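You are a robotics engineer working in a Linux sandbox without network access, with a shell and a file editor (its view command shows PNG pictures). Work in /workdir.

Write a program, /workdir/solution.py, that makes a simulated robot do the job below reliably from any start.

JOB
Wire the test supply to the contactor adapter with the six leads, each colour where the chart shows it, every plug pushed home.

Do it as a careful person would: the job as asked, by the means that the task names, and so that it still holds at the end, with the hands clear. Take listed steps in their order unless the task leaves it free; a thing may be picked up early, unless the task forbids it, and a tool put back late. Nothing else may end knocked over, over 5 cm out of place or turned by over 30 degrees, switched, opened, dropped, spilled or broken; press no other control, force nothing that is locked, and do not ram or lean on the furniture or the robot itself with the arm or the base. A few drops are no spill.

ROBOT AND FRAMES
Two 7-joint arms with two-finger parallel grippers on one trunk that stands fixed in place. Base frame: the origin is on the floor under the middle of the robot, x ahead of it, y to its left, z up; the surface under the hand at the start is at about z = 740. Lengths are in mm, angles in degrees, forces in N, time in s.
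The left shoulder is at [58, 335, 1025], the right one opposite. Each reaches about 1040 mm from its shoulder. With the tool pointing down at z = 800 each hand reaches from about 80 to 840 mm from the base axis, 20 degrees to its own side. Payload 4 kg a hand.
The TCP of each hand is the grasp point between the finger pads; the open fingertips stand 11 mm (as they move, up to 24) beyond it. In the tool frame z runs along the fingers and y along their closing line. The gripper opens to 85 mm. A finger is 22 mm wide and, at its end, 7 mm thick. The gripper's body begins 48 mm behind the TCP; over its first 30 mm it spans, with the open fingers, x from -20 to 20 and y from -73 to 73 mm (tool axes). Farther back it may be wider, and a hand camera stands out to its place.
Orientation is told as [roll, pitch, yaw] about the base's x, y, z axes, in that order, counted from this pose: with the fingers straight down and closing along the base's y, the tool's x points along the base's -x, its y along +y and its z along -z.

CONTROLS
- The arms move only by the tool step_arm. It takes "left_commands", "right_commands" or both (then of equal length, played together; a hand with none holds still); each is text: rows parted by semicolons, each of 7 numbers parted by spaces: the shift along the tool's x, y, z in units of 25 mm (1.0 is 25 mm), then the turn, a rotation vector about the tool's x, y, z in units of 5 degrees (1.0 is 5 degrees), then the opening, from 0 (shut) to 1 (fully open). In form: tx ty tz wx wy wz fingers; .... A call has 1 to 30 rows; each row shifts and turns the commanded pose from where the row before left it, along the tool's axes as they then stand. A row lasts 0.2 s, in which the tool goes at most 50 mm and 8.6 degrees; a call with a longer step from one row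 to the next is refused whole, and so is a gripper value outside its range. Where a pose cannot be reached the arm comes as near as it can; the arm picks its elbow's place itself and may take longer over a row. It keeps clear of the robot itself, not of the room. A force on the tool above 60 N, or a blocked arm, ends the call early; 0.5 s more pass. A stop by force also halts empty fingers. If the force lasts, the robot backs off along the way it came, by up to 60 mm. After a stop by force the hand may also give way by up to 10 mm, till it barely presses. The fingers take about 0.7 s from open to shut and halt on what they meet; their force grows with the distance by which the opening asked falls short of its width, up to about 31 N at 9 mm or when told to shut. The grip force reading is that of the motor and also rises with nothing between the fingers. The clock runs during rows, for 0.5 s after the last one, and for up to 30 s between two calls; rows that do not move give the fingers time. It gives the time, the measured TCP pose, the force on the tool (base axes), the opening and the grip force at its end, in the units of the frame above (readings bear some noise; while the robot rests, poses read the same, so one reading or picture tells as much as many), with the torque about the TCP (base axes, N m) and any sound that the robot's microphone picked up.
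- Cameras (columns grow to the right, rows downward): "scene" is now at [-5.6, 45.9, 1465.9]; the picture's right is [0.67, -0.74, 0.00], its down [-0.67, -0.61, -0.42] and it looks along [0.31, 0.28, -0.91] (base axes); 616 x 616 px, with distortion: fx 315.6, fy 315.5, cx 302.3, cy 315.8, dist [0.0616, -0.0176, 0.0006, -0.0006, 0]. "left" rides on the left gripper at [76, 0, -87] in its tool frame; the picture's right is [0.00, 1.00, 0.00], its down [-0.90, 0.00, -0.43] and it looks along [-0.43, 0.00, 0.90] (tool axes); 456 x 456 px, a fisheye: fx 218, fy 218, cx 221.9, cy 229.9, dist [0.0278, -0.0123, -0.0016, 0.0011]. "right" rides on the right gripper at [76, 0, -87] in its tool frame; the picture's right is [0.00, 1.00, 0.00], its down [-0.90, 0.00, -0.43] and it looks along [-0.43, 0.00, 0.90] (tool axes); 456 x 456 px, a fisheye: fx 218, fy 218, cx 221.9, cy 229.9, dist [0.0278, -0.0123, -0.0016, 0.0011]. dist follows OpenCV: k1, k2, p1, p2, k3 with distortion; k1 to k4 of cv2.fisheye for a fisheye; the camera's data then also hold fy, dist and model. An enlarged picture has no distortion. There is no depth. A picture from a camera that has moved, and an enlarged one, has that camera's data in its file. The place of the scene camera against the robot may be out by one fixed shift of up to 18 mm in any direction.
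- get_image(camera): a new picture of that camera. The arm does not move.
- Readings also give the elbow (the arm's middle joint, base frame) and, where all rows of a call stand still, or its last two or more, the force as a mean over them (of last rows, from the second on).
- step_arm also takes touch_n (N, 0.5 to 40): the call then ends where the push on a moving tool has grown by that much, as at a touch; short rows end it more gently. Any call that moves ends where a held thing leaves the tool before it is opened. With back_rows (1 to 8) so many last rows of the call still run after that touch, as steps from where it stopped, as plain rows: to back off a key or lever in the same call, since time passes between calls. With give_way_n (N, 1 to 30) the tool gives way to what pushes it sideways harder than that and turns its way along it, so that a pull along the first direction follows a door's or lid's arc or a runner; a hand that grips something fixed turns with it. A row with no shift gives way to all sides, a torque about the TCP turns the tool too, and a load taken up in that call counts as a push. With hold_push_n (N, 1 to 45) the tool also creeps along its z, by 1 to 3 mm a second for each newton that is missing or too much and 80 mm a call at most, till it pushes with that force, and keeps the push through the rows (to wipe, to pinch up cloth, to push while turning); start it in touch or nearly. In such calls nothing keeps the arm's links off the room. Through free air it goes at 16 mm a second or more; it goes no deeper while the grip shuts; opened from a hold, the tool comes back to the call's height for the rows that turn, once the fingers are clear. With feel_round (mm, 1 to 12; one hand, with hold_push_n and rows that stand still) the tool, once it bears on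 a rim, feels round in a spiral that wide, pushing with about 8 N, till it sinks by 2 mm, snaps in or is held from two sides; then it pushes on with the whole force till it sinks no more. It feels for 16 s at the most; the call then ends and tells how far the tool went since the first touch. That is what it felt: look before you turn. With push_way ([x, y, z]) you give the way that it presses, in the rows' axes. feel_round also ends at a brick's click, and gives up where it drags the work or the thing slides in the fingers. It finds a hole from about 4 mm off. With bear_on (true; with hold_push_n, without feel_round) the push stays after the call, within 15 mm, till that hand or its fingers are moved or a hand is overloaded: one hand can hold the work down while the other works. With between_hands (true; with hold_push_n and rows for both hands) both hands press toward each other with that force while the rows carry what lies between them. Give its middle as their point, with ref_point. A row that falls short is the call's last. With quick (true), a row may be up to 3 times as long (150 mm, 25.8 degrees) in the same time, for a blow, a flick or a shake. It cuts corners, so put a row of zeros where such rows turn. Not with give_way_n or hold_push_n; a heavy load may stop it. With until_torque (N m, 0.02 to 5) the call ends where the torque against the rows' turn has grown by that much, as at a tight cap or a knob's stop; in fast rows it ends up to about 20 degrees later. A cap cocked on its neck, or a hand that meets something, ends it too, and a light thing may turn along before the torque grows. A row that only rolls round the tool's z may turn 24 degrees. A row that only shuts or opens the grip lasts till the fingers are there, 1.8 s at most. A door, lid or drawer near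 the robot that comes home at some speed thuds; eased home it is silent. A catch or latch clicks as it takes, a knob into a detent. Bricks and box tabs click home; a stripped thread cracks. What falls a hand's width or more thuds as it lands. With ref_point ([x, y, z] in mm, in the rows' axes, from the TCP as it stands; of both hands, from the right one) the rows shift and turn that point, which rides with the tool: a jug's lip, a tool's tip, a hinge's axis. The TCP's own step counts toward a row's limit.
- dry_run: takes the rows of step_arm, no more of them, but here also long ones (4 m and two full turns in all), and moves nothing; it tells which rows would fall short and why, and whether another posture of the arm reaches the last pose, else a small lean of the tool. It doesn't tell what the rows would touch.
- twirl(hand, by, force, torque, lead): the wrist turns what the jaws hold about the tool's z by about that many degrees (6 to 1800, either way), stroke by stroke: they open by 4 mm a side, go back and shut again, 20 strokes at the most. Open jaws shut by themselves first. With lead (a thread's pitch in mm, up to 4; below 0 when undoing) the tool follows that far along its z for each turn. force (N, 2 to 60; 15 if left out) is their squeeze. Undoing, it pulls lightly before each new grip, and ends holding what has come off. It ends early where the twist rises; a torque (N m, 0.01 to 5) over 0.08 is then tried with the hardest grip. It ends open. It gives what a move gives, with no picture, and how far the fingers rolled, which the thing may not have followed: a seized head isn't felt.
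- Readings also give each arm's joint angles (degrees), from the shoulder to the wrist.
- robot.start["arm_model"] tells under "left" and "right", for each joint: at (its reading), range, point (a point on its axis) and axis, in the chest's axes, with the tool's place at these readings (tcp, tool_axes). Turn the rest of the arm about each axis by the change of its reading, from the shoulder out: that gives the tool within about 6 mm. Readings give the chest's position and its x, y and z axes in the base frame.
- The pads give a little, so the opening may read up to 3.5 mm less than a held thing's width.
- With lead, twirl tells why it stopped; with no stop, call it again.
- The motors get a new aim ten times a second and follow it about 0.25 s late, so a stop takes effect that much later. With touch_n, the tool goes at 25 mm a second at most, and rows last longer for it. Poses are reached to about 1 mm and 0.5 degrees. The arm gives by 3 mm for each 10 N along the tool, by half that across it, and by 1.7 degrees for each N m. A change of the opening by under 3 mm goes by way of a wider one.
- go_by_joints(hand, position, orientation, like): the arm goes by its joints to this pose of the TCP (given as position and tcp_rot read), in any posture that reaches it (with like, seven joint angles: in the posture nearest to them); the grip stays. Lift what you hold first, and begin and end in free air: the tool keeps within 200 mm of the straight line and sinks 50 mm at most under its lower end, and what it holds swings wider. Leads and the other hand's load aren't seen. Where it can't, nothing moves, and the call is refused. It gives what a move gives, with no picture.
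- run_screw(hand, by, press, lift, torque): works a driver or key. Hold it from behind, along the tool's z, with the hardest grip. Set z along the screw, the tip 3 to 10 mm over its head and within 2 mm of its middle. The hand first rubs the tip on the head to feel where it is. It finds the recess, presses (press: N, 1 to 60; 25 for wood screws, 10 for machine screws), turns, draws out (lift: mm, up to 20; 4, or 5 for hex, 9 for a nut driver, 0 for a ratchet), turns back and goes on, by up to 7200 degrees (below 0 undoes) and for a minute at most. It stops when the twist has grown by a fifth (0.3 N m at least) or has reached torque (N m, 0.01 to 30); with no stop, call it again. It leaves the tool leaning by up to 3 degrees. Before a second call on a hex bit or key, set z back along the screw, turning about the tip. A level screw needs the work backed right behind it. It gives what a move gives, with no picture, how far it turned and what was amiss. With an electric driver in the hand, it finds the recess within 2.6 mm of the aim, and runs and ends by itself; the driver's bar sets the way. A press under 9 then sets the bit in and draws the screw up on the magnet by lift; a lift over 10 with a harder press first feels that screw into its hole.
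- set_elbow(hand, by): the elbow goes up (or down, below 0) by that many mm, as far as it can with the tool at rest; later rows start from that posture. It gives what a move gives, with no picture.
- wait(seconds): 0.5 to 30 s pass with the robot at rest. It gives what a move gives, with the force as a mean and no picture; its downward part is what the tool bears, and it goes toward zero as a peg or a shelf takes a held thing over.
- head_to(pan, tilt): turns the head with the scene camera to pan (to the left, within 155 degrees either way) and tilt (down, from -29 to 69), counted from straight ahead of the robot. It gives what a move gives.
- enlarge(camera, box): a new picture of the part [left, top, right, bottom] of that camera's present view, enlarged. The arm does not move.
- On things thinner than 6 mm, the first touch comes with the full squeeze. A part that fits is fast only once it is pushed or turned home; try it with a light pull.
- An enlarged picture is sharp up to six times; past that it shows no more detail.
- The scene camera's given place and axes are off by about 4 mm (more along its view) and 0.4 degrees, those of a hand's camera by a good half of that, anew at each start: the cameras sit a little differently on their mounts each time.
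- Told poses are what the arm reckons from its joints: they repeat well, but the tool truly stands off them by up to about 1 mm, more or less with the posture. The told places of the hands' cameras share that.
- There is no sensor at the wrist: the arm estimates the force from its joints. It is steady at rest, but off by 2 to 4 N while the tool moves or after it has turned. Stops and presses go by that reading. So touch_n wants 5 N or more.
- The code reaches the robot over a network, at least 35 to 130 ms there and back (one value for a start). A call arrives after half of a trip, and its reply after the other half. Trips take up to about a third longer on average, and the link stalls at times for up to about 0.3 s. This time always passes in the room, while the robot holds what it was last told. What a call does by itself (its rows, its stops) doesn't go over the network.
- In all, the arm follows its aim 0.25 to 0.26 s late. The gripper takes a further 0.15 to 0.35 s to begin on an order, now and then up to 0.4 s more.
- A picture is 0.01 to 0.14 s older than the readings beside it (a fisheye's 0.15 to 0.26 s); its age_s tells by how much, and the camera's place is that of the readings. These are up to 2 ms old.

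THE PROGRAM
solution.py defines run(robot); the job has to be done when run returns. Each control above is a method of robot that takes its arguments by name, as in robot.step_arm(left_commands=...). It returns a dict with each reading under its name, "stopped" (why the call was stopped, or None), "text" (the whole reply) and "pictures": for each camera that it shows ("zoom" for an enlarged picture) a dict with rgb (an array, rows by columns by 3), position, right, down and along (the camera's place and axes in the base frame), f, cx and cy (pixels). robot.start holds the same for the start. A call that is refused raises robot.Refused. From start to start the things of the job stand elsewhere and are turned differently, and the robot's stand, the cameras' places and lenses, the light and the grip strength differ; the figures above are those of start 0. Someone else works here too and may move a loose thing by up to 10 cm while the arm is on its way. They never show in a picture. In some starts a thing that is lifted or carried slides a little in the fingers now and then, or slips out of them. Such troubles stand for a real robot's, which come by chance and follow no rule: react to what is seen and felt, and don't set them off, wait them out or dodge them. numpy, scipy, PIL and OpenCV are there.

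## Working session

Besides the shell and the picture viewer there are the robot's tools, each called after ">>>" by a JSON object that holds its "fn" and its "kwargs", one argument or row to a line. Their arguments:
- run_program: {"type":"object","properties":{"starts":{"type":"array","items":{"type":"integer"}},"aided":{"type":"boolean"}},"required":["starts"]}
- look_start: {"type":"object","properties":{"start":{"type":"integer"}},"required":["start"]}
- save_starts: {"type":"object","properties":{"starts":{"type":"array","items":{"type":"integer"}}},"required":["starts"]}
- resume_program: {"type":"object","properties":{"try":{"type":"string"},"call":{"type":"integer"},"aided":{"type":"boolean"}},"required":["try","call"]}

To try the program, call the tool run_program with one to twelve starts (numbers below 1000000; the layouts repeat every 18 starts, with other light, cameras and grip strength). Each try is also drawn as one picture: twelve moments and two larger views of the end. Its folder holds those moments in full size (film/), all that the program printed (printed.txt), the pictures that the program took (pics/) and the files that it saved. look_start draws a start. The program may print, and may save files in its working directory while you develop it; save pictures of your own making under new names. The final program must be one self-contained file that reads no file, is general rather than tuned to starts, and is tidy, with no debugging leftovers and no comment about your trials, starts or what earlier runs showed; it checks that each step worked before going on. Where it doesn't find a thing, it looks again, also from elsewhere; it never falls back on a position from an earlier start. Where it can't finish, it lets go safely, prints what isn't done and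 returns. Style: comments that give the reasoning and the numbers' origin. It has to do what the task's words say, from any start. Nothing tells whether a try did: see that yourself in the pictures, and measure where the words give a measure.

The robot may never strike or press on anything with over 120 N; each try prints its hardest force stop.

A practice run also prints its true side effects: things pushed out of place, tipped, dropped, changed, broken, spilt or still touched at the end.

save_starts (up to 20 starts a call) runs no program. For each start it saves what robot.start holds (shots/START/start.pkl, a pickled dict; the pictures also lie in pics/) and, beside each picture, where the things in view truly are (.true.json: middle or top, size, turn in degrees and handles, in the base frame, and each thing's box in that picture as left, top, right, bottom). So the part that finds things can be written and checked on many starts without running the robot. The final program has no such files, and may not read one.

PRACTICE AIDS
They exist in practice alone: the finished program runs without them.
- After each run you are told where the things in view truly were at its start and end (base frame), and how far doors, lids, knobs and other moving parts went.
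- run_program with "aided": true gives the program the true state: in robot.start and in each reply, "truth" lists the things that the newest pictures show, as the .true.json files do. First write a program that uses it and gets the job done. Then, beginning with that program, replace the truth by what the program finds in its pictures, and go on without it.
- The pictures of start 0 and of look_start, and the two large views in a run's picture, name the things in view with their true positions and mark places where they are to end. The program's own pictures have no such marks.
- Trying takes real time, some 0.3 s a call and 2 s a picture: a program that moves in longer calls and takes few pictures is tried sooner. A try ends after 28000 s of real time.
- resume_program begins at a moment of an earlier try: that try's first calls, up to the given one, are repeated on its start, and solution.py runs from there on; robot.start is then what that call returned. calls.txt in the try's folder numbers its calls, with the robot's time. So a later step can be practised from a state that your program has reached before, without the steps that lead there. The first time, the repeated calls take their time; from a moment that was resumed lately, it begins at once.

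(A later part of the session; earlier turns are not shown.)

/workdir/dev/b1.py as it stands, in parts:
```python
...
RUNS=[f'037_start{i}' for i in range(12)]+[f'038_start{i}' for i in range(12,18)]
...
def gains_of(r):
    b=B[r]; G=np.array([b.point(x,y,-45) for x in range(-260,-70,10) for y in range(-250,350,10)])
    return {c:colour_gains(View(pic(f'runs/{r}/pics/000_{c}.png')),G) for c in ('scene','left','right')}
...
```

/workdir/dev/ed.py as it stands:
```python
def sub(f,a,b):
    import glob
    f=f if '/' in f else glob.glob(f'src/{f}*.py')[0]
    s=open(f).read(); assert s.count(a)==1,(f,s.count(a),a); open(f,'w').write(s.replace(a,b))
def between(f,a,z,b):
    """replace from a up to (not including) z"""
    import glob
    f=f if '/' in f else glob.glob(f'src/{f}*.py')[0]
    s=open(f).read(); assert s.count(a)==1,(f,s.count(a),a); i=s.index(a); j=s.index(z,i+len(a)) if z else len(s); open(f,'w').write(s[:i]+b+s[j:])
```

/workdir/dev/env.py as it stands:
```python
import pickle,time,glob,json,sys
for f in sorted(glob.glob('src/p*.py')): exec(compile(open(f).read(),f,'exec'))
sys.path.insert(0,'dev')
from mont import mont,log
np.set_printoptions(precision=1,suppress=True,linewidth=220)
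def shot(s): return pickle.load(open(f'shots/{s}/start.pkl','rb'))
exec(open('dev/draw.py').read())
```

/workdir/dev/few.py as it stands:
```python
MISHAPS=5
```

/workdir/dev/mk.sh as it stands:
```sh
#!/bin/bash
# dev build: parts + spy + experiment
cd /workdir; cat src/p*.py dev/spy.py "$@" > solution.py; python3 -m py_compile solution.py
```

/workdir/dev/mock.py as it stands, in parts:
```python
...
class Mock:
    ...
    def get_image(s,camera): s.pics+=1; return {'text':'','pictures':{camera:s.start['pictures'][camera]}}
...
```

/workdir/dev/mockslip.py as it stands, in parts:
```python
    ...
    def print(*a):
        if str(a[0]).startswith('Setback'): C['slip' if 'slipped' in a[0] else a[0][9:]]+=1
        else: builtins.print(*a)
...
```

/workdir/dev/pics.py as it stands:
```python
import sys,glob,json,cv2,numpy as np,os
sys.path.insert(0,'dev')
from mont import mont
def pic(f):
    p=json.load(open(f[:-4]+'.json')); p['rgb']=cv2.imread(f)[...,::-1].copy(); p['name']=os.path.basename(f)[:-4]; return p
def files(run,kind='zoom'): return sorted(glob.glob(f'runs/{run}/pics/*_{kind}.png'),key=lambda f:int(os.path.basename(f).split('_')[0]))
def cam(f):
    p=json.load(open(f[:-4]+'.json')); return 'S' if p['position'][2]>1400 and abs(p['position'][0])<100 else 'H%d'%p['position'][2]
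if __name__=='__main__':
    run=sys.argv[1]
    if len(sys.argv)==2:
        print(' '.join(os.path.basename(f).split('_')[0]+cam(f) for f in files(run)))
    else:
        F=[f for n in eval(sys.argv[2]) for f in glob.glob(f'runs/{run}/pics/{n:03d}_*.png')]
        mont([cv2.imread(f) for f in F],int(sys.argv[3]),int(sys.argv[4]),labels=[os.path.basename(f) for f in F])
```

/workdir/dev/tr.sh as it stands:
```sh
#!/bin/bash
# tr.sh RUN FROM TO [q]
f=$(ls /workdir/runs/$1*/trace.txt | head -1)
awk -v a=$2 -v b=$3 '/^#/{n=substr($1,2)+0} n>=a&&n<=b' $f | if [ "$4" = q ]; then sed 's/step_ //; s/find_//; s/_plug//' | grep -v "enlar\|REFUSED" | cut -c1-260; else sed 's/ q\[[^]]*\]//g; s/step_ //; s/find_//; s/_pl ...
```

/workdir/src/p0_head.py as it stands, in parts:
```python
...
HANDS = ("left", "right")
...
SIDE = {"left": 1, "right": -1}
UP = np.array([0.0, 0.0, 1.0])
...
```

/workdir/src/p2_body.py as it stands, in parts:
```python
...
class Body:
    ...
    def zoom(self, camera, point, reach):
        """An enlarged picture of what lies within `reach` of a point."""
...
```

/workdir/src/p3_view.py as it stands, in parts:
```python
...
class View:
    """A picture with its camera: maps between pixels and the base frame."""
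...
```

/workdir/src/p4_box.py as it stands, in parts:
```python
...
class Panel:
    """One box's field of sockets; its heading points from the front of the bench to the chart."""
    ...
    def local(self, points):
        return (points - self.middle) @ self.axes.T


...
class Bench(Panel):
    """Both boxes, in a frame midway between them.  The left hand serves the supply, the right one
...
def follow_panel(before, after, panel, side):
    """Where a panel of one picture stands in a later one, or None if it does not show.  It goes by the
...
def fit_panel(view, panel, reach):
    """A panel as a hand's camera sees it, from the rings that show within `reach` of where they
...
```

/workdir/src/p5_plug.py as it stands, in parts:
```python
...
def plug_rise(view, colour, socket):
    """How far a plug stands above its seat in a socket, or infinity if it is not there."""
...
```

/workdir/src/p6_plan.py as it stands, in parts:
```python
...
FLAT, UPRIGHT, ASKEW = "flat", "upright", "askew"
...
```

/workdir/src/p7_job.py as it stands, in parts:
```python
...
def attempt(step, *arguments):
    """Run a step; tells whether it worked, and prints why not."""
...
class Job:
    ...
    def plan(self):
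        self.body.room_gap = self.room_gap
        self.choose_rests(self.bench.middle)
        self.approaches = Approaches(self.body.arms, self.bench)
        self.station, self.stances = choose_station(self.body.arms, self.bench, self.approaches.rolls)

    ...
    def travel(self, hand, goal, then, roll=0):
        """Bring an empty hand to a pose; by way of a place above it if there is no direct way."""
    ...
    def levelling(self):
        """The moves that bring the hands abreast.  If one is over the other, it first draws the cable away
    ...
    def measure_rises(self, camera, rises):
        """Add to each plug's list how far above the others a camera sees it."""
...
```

View /workdir/tmp/a.png

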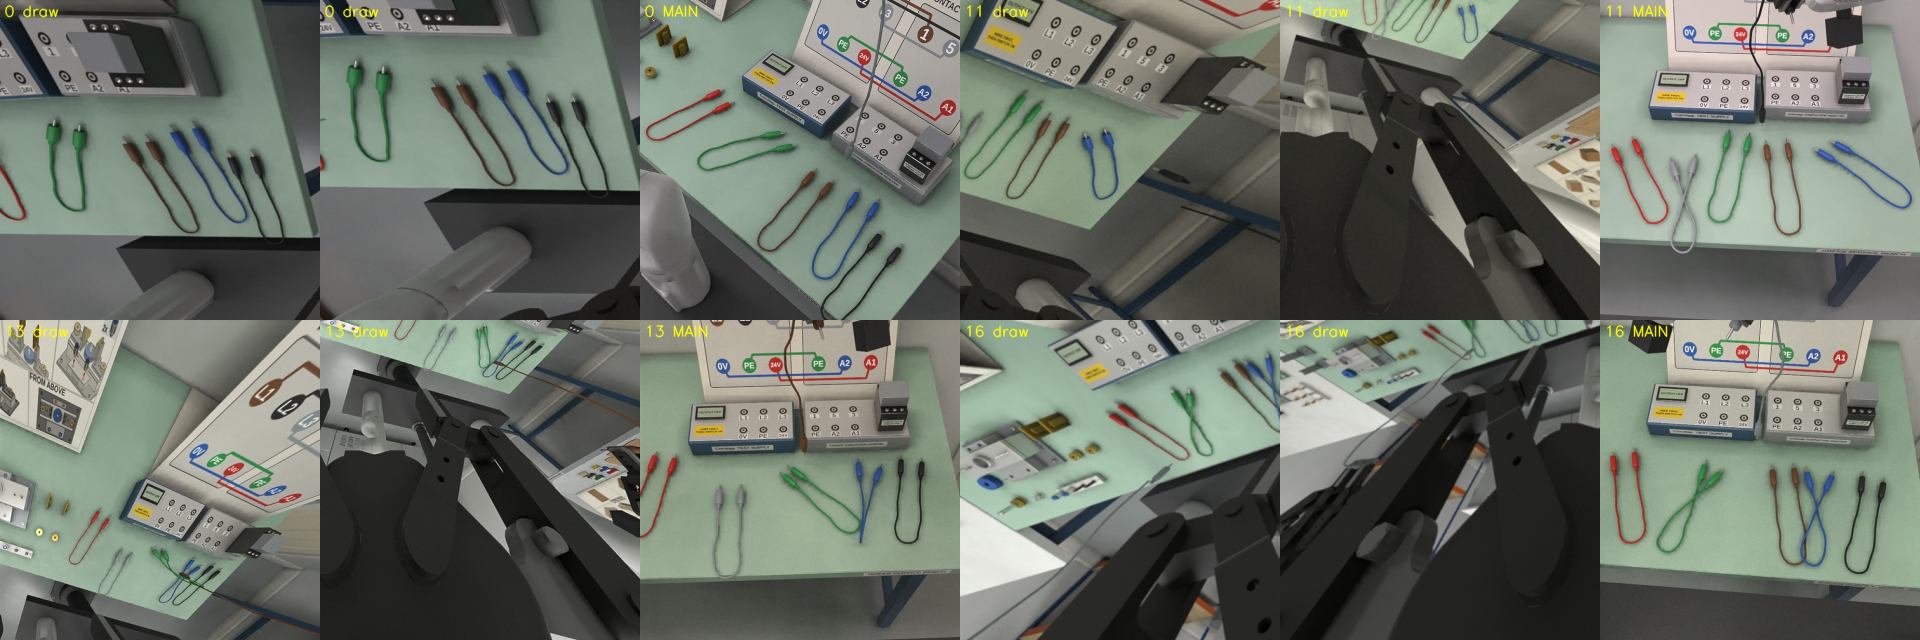

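```bash
cd /workdir && dev/tr.sh 036_start6007 228 242; grep -n "=====\|fit_panel" runs/036_start6007/trace.txt | head -30 | cut -c1-120
```

```text
      held green [534.3   5.6 836.3] ax [-0.04 -0.01  1.  ] merit 0.55 vs expected [-0.3  0.2 -0.7] off [ 0.4 -0.4  1.3]
#229 [450.2] carry<take_anew | l [477.2,86.8,1006.3] [-22,-20] F[0.2,-0.2,0.6] w12.5 | r [476.4,-90.8,1006.5] [-22,20] F[-1.1,1.4,1.1] w13.2
#230 [452.3] carry<take_anew | l [511.7,4.9,854.3] [-40,-20] F[1.1,0.5,0.9] w12.5 | r [489.3,-17.9,1142.5] [-18,20] F[-0.2,-0.7,-0.9] w13.2
#231 [453.7] set_fingers<let_go | l [512.4,4.7,853.5] [-40,-20] F[0.6,0.1,0.0] w48.4
      hanging green [517.4  15.5 842.4] ax [ 0.04 -0.08  1.  ] merit 0.71 vs expected [-16.4  18.3   8.4] off [-7.7 -0.4  0.4]
#233 [455.4] catch<take_anew | l [509.2,18.1,862.2] [-40,-21] F[0.3,-1.4,-1.3] w48.4
      hanging green [518.9  17.7 841.6] ax [ 0.05 -0.09  0.99] merit 0.72 vs expected [ 1.2  2.9 -0.8] off [ 4.8 -1.2  0.6]
#235 [457.1] set_fingers<grip | l [509.6,18.1,862.3] [-40,-21] F[0.6,-1.3,-1.2] w12.5
      held green [516.7  15.8 841.3] ax [ 0.06 -0.02  1.  ] merit 0.55 vs expected [-1.3  0.8 -1.2] off [ 0.6 -0.2  0.3]
#237 [459.2] carry<carry_over | l [475.3,81.4,1002.6] [-20,-22] F[0.7,-13.4,-12.3] w12.5 | r [473.8,-80.6,1013.4] [-23,20] F[-0.3,15.5,11.2] w13.2
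#238 [460.8] carry<carry_over | l [563.9,104.9,958.2] [-13,-12] F[-0.6,-25.0,-15.0] w12.5 | r [566.7,-72.9,977.1] [-17,9] F[0.0,25.4,16.4] w12.7
#239 [462.5] connect<next_step | r [595.3,-18.5,898.4] [-42,9] F[-0.9,22.1,35.1] w12.5
      held green [606.3 -16.1 880. ] ax [-0.06 -0.03  1.  ] merit 0.51 vs expected [ 1.7 -0.1  1.5] off [ 0.4 -0.   1. ]
      fit_panel [636.4 -83.3 783. ] hd -0.3 rings 0.5 moved [ 3.4  0.8 -2.4]
#241 [464.0] line_up<hole | r [598.7,-53.7,850.3] [-39,8] F[0.4,0.0,1.0] w0.0 !! heard: thud !! stopped in row 4 (right hand): the held thing left the tool; the commanded
#242 [465.2] set_fingers<let_go | r [599.0,-53.6,850.6] [-39,8] F[-0.4,-0.1,1.9] w22.8
>>> Setback: the plug slipped out of the right hand.
6:===== black
62:      fit_panel [632.5 -83.3 785.4] hd 0.1 rings 6.0 moved [-11.   -3.3   0.4]
66:      fit_panel [632.5 -83.3 785.4] hd 0.1 rings 0.0 moved [0. 0. 0.]
70:      fit_panel [632.6 -83.9 786.1] hd -0.1 rings 2.0 moved [ 0.1 -0.6  0.7]
82:      fit_panel [633.8  67.9 785.4] hd 0.1 rings 6.0 moved [-10.5  -5.6   0.4]
86:      fit_panel [634.8  66.6 784.4] hd 0.1 rings 1.0 moved [ 1.1 -1.2 -1. ]
90:      fit_panel [633.6  67.5 785.7] hd 0.2 rings 3.0 moved [-0.1 -0.4  0.3]
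102:===== grey
154:      fit_panel [632.6 -83.9 786.1] hd -0.1 rings 0.0 moved [0. 0. 0.]
158:      fit_panel [633.4 -83.6 786.5] hd 0.0 rings 2.4 moved [0.7 0.3 0.5]
173:      fit_panel [633.6  67.5 785.7] hd 0.2 rings 0.0 moved [0. 0. 0.]
177:      fit_panel [633.7  67.9 784.9] hd 0.3 rings 1.5 moved [ 0.   0.4 -0.7]
189:===== brown
240:      fit_panel [632.6 -84.6 784.7] hd -0.3 rings 1.3 moved [-0.8 -1.  -1.9]
244:      fit_panel [633.  -84.1 785.4] hd -0.3 rings 1.5 moved [-0.4 -0.5 -1.1]
258:      fit_panel [633.8  68.  784.6] hd -0.2 rings 1.4 moved [ 0.1  0.1 -0.4]
262:      fit_panel [634.   67.8 785.6] hd 0.2 rings 1.5 moved [ 0.3 -0.2  0.7]
274:===== green
322:      fit_panel [636.4 -83.3 783. ] hd -0.3 rings 0.5 moved [ 3.4  0.8 -2.4]
364:      fit_panel [633.8 -83.7 785.3] hd 0.0 rings 1.0 moved [ 0.9  0.4 -0.1]
368:      fit_panel [633.1 -83.7 786.3] hd 0.2 rings 2.7 moved [0.1 0.4 1. ]
382:      fit_panel [633.1  67.7 785.3] hd 0.0 rings 3.2 moved [-0.9 -0.1 -0.2]
386:      fit_panel [633.5  67.7 785.5] hd 0.2 rings 4.2 moved [-0.5 -0.1 -0.1]
390:      fit_panel [633.2  67.9 785. ] hd 0.1 rings 4.4 moved [-0.3  0.2 -0.5]
402:===== blue
453:      fit_panel [633.3 -83.9 785.5] hd 0.3 rings 1.6 moved [ 0.2 -0.2 -0.8]
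457:      fit_panel [632.6 -83.9 786. ] hd 0.1 rings 3.7 moved [-0.4 -0.2 -0.3]
472:      fit_panel [632.7  68.  785.4] hd -0.1 rings 1.3 moved [-0.5  0.   0.4]
476:      fit_panel [633.8  67.8 785.4] hd 0.0 rings 2.1 moved [ 0.6 -0.1  0.4]
488:===== red
```

```bash
cd /workdir && cat > dev/x6.py <<'EOF'
def setup(robot):
    globals()['mount_error']=lambda *a:np.zeros(3)
    job=Job(robot); body=job.body
    job.bench=Bench([Panel([644.3,73.5,785],.1),Panel([643.5,-80,785],.1)])
    job.wiring={'left':['brown','black','grey','blue','green','red'],'right':['brown','grey','black','green','blue','red']}
    job.follow_boxes=lambda:None; job.surveyed=dict(job.bench.panels); job.plan(); job.sighted=set(HANDS)
    job.bench.panels=dict(left=Panel([634,67.8,785.6],.2),right=Panel([633,-84.1,785.4],-.3))
    job.filled=set(itertools.product(HANDS,range(3))); body.snapped=6
    body.holds={h:UPRIGHT for h in HANDS}; body.opening={h:0 for h in HANDS}
    return job,body
def MAIN(robot):
    job,body=setup(robot)
    def pics():
        for h in HANDS: robot.get_image(camera=h)
        body.zoom('scene',job.station+150*UP,170)
    _glide=body.glide
    def glide(*a,**k):
        r=_glide(*a,**k); pics(); return r
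    body.glide=glide; pics()
    if OLD: attempt(job.carry,*job.levelling()[1:])
    attempt(job.carry_over,'green')
EOF
echo "OLD=True" > tmp/o.py; dev/mk.sh dev/full.py dev/few.py dev/x6.py tmp/o.py
```

```text
(no output)
```

>>> {"fn": "resume_program", "kwargs": {
  "try": "036_start6007",
  "call": 236,
  "aided": true
}}

```text
start 6007: the program ran to its end; ended at 490 s after 26 calls; force stops 0; side effects: green test lead a is still touched; green test lead b is still touched; picture: runs/040_start6007/film.png
truly, at the start (base frame, mm): red lead middle [453.0, 309.0, 743.0]; red plug middle [562.0, 309.0, 746.0], turned -102.0 degrees; red plug middle [553.0, 265.0, 746.0], turned -102.0 degrees; grey lead middle [362.0, 140.0, 743.0]; grey plug middle [469.0, 161.0, 746.0], turned -91.0 degrees; grey plug middle [469.0, 117.0, 746.0], turned -91.0 degrees; green lead middle [408.0, 0.0, 744.0]; green plug middle [509.0, 43.0, 746.0], turned -77.0 degrees; green plug middle [517.0, 0.0, 746.0], turned -77.0 degrees; brown lead middle [400.0, -44.0, 744.0]; brown plug middle [505.0, -45.0, 746.0], turned -105.0 degrees; brown plug middle [506.0, -80.0, 746.0], turned -100.0 degrees; blue lead middle [418.0, -133.0, 755.0]; blue plug middle [528.0, -131.0, 746.0], turned 77.0 degrees; blue plug middle [513.0, -171.0, 746.0], turned 5.0 degrees; black lead middle [422.0, -224.0, 743.0]
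truly, at the end (base frame, mm): red lead middle [453.0, 309.0, 743.0]; red plug middle [562.0, 309.0, 746.0], turned -102.0 degrees; red plug middle [553.0, 265.0, 746.0], turned -102.0 degrees; grey lead middle [713.0, -20.0, 865.0]; grey plug middle [657.0, 26.0, 800.0], turned -85.0 degrees; grey plug middle [657.0, -84.0, 800.0], turned -99.0 degrees; green lead middle [576.0, 24.0, 1011.0]; green plug middle [569.0, 121.0, 940.0], turned 41.0 degrees; green plug middle [569.0, -94.0, 937.0], turned -178.0 degrees; brown lead middle [708.0, 28.0, 864.0]; brown plug middle [657.0, 110.0, 800.0], turned -98.0 degrees; brown plug middle [657.0, -42.0, 800.0], turned -91.0 degrees; blue lead middle [418.0, -133.0, 755.0]; blue plug middle [528.0, -132.0, 746.0], turned 66.0 degrees; blue plug middle [513.0, -171.0, 746.0], turned 52.0 degrees; black lead middle [702.0, -36.0, 863.0]
#14 Setback: the lead snagged between the hands.
```

```bash
cd /workdir; dev/tr.sh 040_start6007 0 40 | grep -v get_i; python3 dev/mont.py 40_6007 "[3*k+j for j in (0,1,2) for k in range(6)]" 6 325
```

```text
#7 [467.5] carry<attempt | l [477.0,76.6,991.8] [-23,-21] F[0.0,-1.8,-1.1] w12.5 | r [476.9,-79.9,1021.2] [-22,20] F[0.3,3.7,3.0] w13.2 !! stopped in row 6 (right hand): 
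#11 [474.3] carry<attempt | l [511.7,17.7,864.4] [-40,-19] F[-0.4,-0.7,-1.0] w12.5 | r [489.7,-19.1,1141.3] [-18,20] F[0.0,-1.2,-0.6] w13.2
>>> Setback: the lead snagged between the hands.
#15 [478.1] carry<carry_over | l [476.0,57.9,895.5] [-37,-18] F[0.7,-0.1,0.5] w12.5 | r [529.7,-36.6,1094.9] [-18,20] F[-1.1,0.0,0.9] w13.2
#19 [483.8] carry<carry_over | l [478.4,87.0,1006.3] [-22,-19] F[0.3,0.7,-0.8] w12.5 | r [476.8,-94.2,1004.8] [-22,20] F[1.0,1.3,0.4] w13.2
#23 [489.2] carry<carry_over | l [572.5,120.8,963.5] [-15,-7] F[-1.6,-0.3,0.1] w12.5 | r [570.4,-94.2,962.6] [-15,8] F[-0.6,-2.2,0.0] w13.2
```

View /workdir/tmp/a.png

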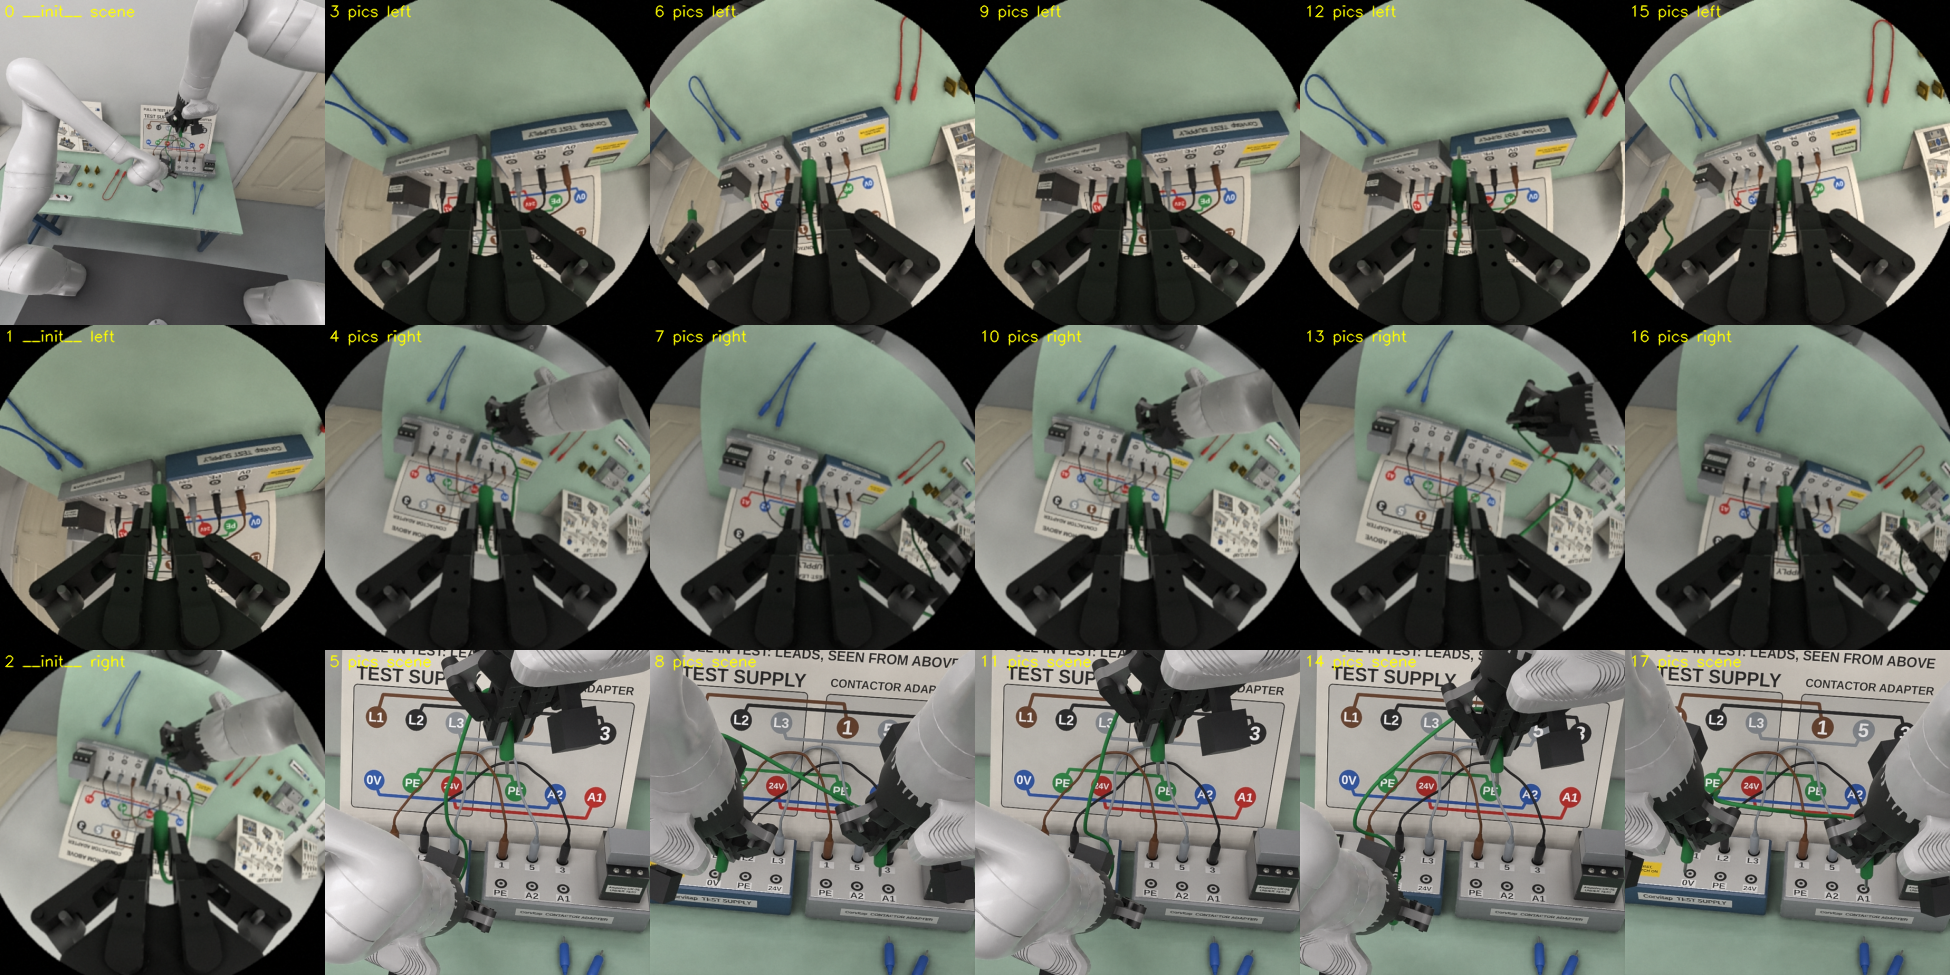

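```bash
cd /workdir && cat > dev/b13.py <<'EOF'
exec(open('dev/b1.py').read())
np.set_printoptions(precision=1)
W={'left':['brown','black','grey','blue','green','red'],'right':['brown','grey','black','green','blue','red']}
for r in RUNS:
    g=gains_of(r)['scene']; b=B[r]
    F=[f for f in files(r) if json.load(open(f[:-4]+'.json'))['position'][2]>1400]
    f=F[-1]
    out=[]
    for gg in (1.,g):
        v=View(pic(f),gg); out.append(np.array([plug_rise(v,W[h][i],b.panels[h].sockets[i]) for h in HANDS for i in range(6)]))
    before=View(pic(F[0])); after=View(pic(F[-2]),g)
    fp=[follow_panel(before,after,b.panels[h],SIDE[h]) for h in HANDS]
    print(r[4:],out[1],'was inf:',np.where(np.isinf(out[0]))[0],[None if p is None else round(float(np.linalg.norm(p.middle-b.panels[h].middle))) for p,h in zip(fp,HANDS)])
EOF
python3 dev/b13.py; uniq -c runs/037_start9/printed.txt; python3 dev/pics.py 037_start9 | tr ' ' '\n' | awk '$0+0>555' | tr '\n' ' ' | cut -c1-900; python3 dev/pics.py 037_start9 "[577,581,651,658]" 4 480
```

```text
start0 [ 1.1  0.3  1.2  1.7  inf -0.2  0.9  0.2  0.3  inf -1.  -1.5] was inf: [4 9] [0, 0]
start1 [-3.6  0.7  inf -1.6 -2.2 -2.9 -1.1  inf -1.  -2.  -2.5 -3.4] was inf: [2 7] [0, 0]
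start2 [ 2.4 -0.2 -0.2 -0.5  0.8 -0.6 -5.7 -0.   0.  -0.3 -0.4 -0.6] was inf: [] [0, 0]
start3 [-4.1  0.3  1.3  0.1 -0.8 -1.2  0.6  0.2  0.4 -0.4 -0.8 -1.4] was inf: [] [0, 0]
start4 [ 7.2 -0.3  inf -0.2 -0.2 -0.7 -0.1  inf -0.2 -0.3 -0.  -0.2] was inf: [2 7] [0, 0]
start5 [-0.2  0.  -0.4 -0.2  1.7 -0.   0.1 -0.3 -0.4 -0.3 -0.1 -0.5] was inf: [] [0, 0]
start6 [-0.1  0.2  0.6  0.1  0.2  inf  1.1  0.4  0.6  0.3  0.6  inf] was inf: [ 5 11] [0, 0]
start7 [ 1.1  1.7 -0.6  0.9 -0.2 -1.3  1.1  1.6  0.7 -0.8 -1.2 -1.6] was inf: [] [0, 0]
start8 [ 0.9  1.1 -0.2 -0.   0.8 -1.2  0.8 -0.   1.   1.  -0.9 -1.3] was inf: [] [0, 0]
start9 [2.9 inf 0.7 3.1 3.4 2.8 9.1 3.1 inf 9.5 4.5 2.7] was inf: [1 8] [3, 4]
start10 [ 2.2  1.8 -0.4 -0.1  0.8 -0.1 -4.9  0.3  2.1 -0.7 -1.1 -1.9] was inf: [] [0, 0]
start11 [  0.9 -12.    5.8   1.1   8.1  -0.9   1.5   0.   -0.1  -0.8  -0.4  -0.5] was inf: [] [0, 0]
start12 [-2.2  0.3 -0.4  2.   1.3 -0.8  0.5  0.1 -0.  -0.2 -0.7 -0.4] was inf: [] [0, 0]
start13 [ 0.  -0.2 -0.1  inf  inf  inf -0.1 -0.4 -0.3  inf  inf  inf] was inf: [ 3  4  5  9 10 11] [0, 0]
start14 [  0.2 -12.9   1.9   0.2   0.4  -0.1   0.6   0.6   0.7  -0.2   0.    0.5] was inf: [] [0, 0]
start15 [ 0.1 -0.2  0.5 -0.3 -0.2  0.9  2.3 -0.2  0.1 -0.5 -0.2 -0.3] was inf: [] [0, 0]
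start16 [ 0.8  0.7  0.5 -0.1  6.  -0.1  1.3  9.5  1.3 -2.3 -0.2  0.4] was inf: [] [0, 0]
start17 [ 0.9  0.5 -0.3  0.4 -0.1 -0.8  0.8  0.1  0.  -0.3  0.5 -0.8] was inf: [] [0, 0]
     30 Setback: the black plug is not where it was seen.
      1 Setback: the right hand shut to 4.0 mm instead of on a plug.
      1 Setback: the lead snagged.
      1 Setback: the grey lead was not found.
      1 Setback: there is no room for the hand beside the plugs.
      1 Setback: the grey lead was not found.
      1 Setback: there is no room for the hand beside the plugs.
      3 Setback: the grey lead was not found.
      1 Setback: there is no room for the hand beside the plugs.
      2 Setback: the grey lead was not found.
      4 Setback: there is no room for the hand beside the plugs.
      2 Setback: the grey lead was not found.
      1 Setback: there is no room for the hand beside the plugs.
      1 Setback: the grey lead was not found.
      4 Setback: there is no room for the hand beside the plugs.
      1 Setback: the grey lead was not found.
      1 Setback: there is no room for the hand beside the plugs.
      1 Setback: the grey lead was not found.
      2 Setback: there is no room for the hand beside the plugs.
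      2 Setback: the grey lead was not found.
      1 Not done: the black plug is not known to be home in the supply.
      1 Not done: the grey plug is not known to be home in the supply.
      1 Not done: the grey plug is not known to be home in the adapter.
      1 Not done: the black plug is not known to be home in the adapter.
556S 558H982 561S 562S 564H982 567S 568S 570H982 573S 574S 577H1043 581H1041 651S 658H890 668S 669S 670S 672S 673S 674S 675S 676S 677S 678S 679S 682S 683S 684S 685S 686S 687S 688S 689S 690S 691S 692S 693S 694S 695S 696S 697S 698S 699S 700S 701S 702S 703S 706S 707S 708S 709S 710S 711S 712S 713S 714S 715S 716S 717S 718S 719S 720S 721S 722S 723S 724S 725S 726S 727S 730S 731S 732S 733S 734S 735S 736S 737S 738S 739S 740S 743S 744S 745S 746S 747S 748S 749S 750S 751S 752S 753S 756S 757S 758S 759S 760S 761S 762S 763S 764S 765S 766S 767S 768S 769S 770S 771S 772S 773S 774S 775S 776S 777S 780S 781S 782S 783S 784S 785S 786S 787S 788S 789S 790S 793S 794S 795S 796S 797S 798S 799S 800S 801S 802S 803S 804S 805S 806S 807S 808S 809S 810S 811S 812S 813S 814S 815S 816S 817S 818S 819S 820S 821S 822S 823S 824S 825S 826S 827S 828S 829S 830S 831S 832S 833S 834S 835S 836S 837S 838S 839S 840S 841S 842S 843S 844S 
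```

View /workdir/tmp/a.png

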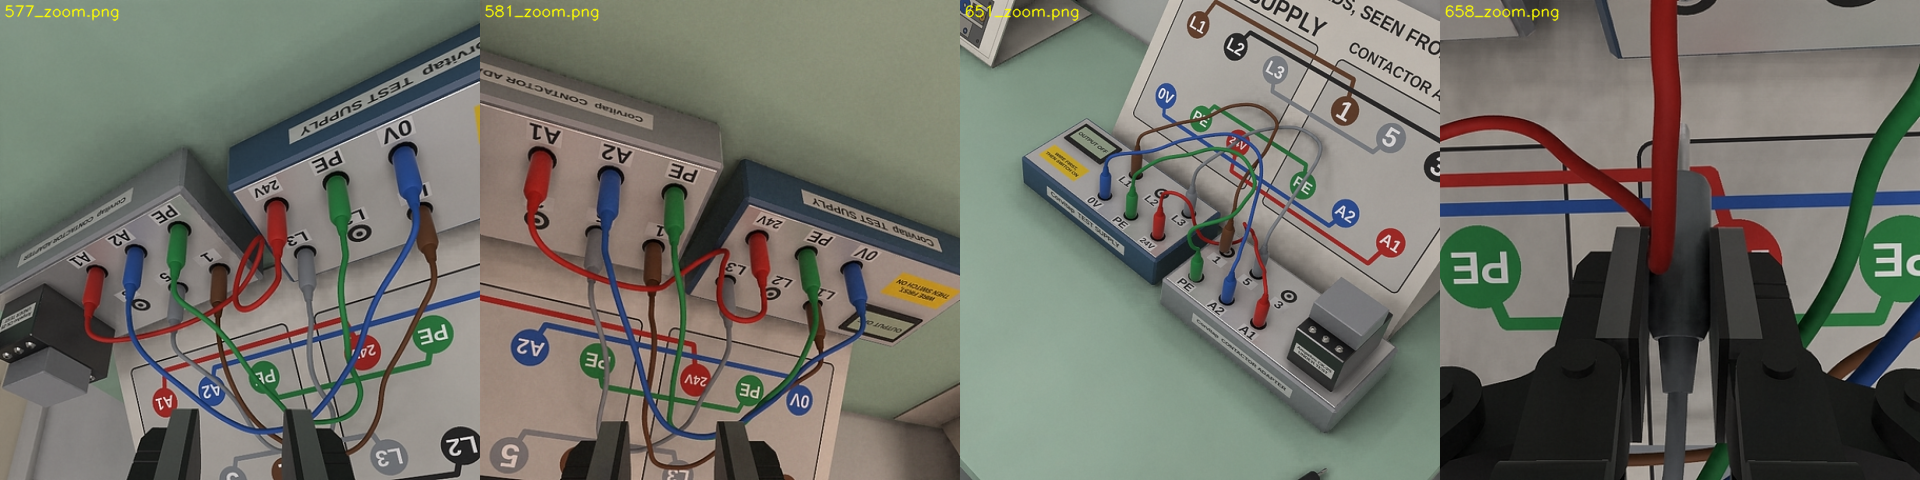

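```bash
cd /workdir && cat > dev/b14.py <<'EOF'
exec(open('dev/b1.py').read())
np.set_printoptions(precision=1)
W={'left':['brown','black','grey','blue','green','red'],'right':['brown','grey','black','green','blue','red']}
def rises(v,P): return np.array([plug_rise(v,W[h][i],P[h].sockets[i]) for h in HANDS for i in range(6)])
for r in RUNS:
    F=files(r); J=[json.load(open(f[:-4]+'.json')) for f in F]; b=B[r]; g=gains_of(r)
    for k in range(3,len(F)):
        if not(J[k-1]['position'][2]>1400 or J[k-2]['position'][2]>1400) or not 1036<J[k]['position'][2]<1048: continue
        h='left' if b.local(np.array(J[k]['position']))[1]>0 else 'right'
        # panel offset by search
        v=View(pic(F[k]),g[h]); best=None
        P0={}
        for hh in HANDS:
            c=[(fit_panel(View(pic(f)),b.panels[hh],34)) for f,j in list(zip(F,J))[:40] if 1020<j['position'][2]<1060 and (b.local(np.array(j['position']))[1]>0)==(hh=='left')]
            P0[hh]=max(c,key=lambda x:x[1])[0] if c else b.panels[hh]
        print(r,os.path.basename(F[k])[:3],h)
        if J[k-1]['position'][2]>1400: print('  scene raw',rises(View(pic(F[k-1])),b.panels),'\n  scene    ',rises(View(pic(F[k-1]),g['scene']),b.panels))
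        print('  raw      ',rises(View(pic(F[k])),P0),'\n  gains    ',rises(v,P0),flush=True)
EOF
timeout 500 python3 dev/b14.py | head -70
```

```text
037_start3 446 left
  scene raw [-4.1  0.6  1.3  0.1 -1.  -1.2  0.6  0.2  0.4 -0.4 -0.8 -1.4] 
  scene     [-4.1  0.3  1.3  0.1 -0.8 -1.2  0.6  0.2  0.4 -0.4 -0.8 -1.4]
  raw       [  2.4 -16.5   6.5   5.2   4.    5.3   9.5  12.7   3.6   9.3   8.2   8.4] 
  gains     [  2.4 -16.1   6.4   5.7   4.    5.3   9.4  12.8   3.6   9.3   inf   8.3]
037_start4 136 left
  scene raw [ 7.2 -0.3  inf -0.2 -0.2 -0.7 -0.1  inf -0.2 -0.3 -0.  -0.2] 
  scene     [ 7.2 -0.3  inf -0.2 -0.2 -0.7 -0.1  inf -0.2 -0.3 -0.  -0.2]
  raw       [  inf   inf   inf   inf   inf   inf  -1.8   inf -12.    1.8   2.6   3. ] 
  gains     [  inf   inf   inf   inf   inf   inf  -1.8   inf -12.    1.8   2.6   3. ]
037_start9 577 left
  scene raw [-3.   inf  0.5  0.3  0.6 -0.3  5.1 -0.7  inf -0.1  0.4  0.4] 
  scene     [-3.   inf  0.5  0.3  0.6 -0.3  5.1 -0.7  inf -0.   0.4  0.4]
  raw       [4.9 inf inf 5.6 5.5 4.3 inf inf inf inf inf inf] 
  gains     [4.9 inf inf 5.6 5.5 4.3 inf inf inf inf inf inf]
037_start9 581 right
  raw       [-0.9  inf  inf -1.9 -1.4  inf -8.  -1.   inf  0.4  2.2  3.3] 
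  gains     [-0.9  inf -9.9 -1.8 -1.4  inf  1.4 -1.2  inf  0.4  2.1  3.4]
037_start9 102 left
  scene raw [2.9 inf 0.7 3.1 3.4 2.8 9.1 3.1 inf 9.5 4.5 2.7] 
  scene     [2.9 inf 0.7 3.1 3.4 2.8 9.1 3.1 inf 9.5 4.5 2.7]
  raw       [5.7 inf inf 7.1 6.6 5.2 inf inf inf inf inf inf] 
  gains     [5.7 inf inf 7.1 6.6 5.2 inf inf inf inf inf inf]
037_start10 460 left
  scene raw [ 2.2  1.8 -0.4 -0.1  0.8 -0.  -4.9  0.3  2.  -0.7 -1.1 -1.9] 
  scene     [ 2.2  1.8 -0.4 -0.1  0.8 -0.1 -4.9  0.3  2.1 -0.7 -1.1 -1.9]
  raw       [ inf  inf  inf  inf  inf  inf  4.2  4.9 -8.1  3.4  3.5  3.7] 
  gains     [ inf  inf  inf  inf  inf  inf  4.3  4.9 -8.1  3.4  3.4  3.7]
037_start11 480 left
  scene raw [  0.9 -14.4   1.3   1.1   8.2  -0.9   1.5   0.   -0.   -0.8  -0.4  -0.4] 
  scene     [  0.9 -12.    5.8   1.1   8.1  -0.9   1.5   0.   -0.1  -0.8  -0.4  -0.5]
  raw       [-0.3 -0.6 -0.2 -0.6 -0.5 -0.5  2.   2.9  2.6  6.1  1.8  2.7] 
  gains     [-0.1 -0.4 -0.2 -0.6 -0.5 -0.5  2.   2.9  2.6  6.6  1.9  2.6]
038_start14 454 left
  scene raw [  0.2 -12.9   1.9   0.1   0.5  -0.    0.6   0.6   0.6  -0.2   0.    0.5] 
  scene     [  0.2 -12.9   1.9   0.2   0.4  -0.1   0.6   0.6   0.7  -0.2   0.    0.5]
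  raw       [ 0.3  0.1  0.2 -0.4 -0.2 -0.4  9.2  9.4  8.4  8.7  8.7  8.5] 
  gains     [ 0.3  0.1  0.2 -0.4 -0.2 -0.4  9.2  9.4  8.5  8.7  8.7  8.5]
038_start16 494 left
  scene raw [ 0.8  0.7  0.5 -0.1  3.6 -0.2  1.3  9.5  1.3 -2.3 -0.2  0.4] 
  scene     [ 0.8  0.7  0.5 -0.1  6.  -0.1  1.3  9.5  1.3 -2.3 -0.2  0.4]
  raw       [0.6 1.  inf 0.4 8.9 0.8 1.8 4.6 7.6 4.3 inf 2.7] 
  gains     [0.8 1.1 1.8 0.4 0.1 0.8 1.7 4.5 2.7 4.2 inf 2.9]
```

```bash
cd /workdir && cat > tmp/e.py <<'EOF'
exec(open('dev/ed.py').read())
between('p7','    def measure_rises','        if attempt(self.rest, *HANDS):','''    def measure_rises(self, camera, rises):
        """Add to each plug's list how far above the others in its box a camera sees it."""
        if camera in HANDS:
            self.travel(camera, self.stances[camera].overlooking, (), self.approaches.rolls[camera])
        panels = self.bench.panels if camera in HANDS else self.surveyed
        view = self.body.zoom(camera, np.mean([panel.middle for panel in panels.values()], 0) + 25 * UP, 150)
        for hand, panel in panels.items():
            seen = {index: plug_rise(view, self.wiring[hand][index], panel.sockets[index])
                    for owner, index in rises if owner == hand}
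            for index, rise in seen.items():
                rises[hand, index].append(rise - np.median([0, *filter(np.isfinite, seen.values())]))

    def inspect(self):
        """Look at the seated plugs and press the doubtful ones again; gives the sockets where that failed.

        A picture gives a rise to about 1 mm unless something hides the plug, and reaching in among
        the cables is a risk in itself.  So a plug that was heard to snap home is doubted only if all
        views speak against it, or, while a pop is unexplained, most of those that show it.
        """
        body, rises = self.body, {socket: [] for socket in self.filled}

        def doubtful(socket):
            shown = list(filter(np.isfinite, rises[socket])) or [np.inf]
            return np.median(shown) > 2 if body.snapped < len(self.filled) else min(shown) > 4

''')
EOF
python3 tmp/e.py; dev/mk.sh dev/full.py dev/few.py; cp -r src keep/src_041
```

```text
(no output)
```

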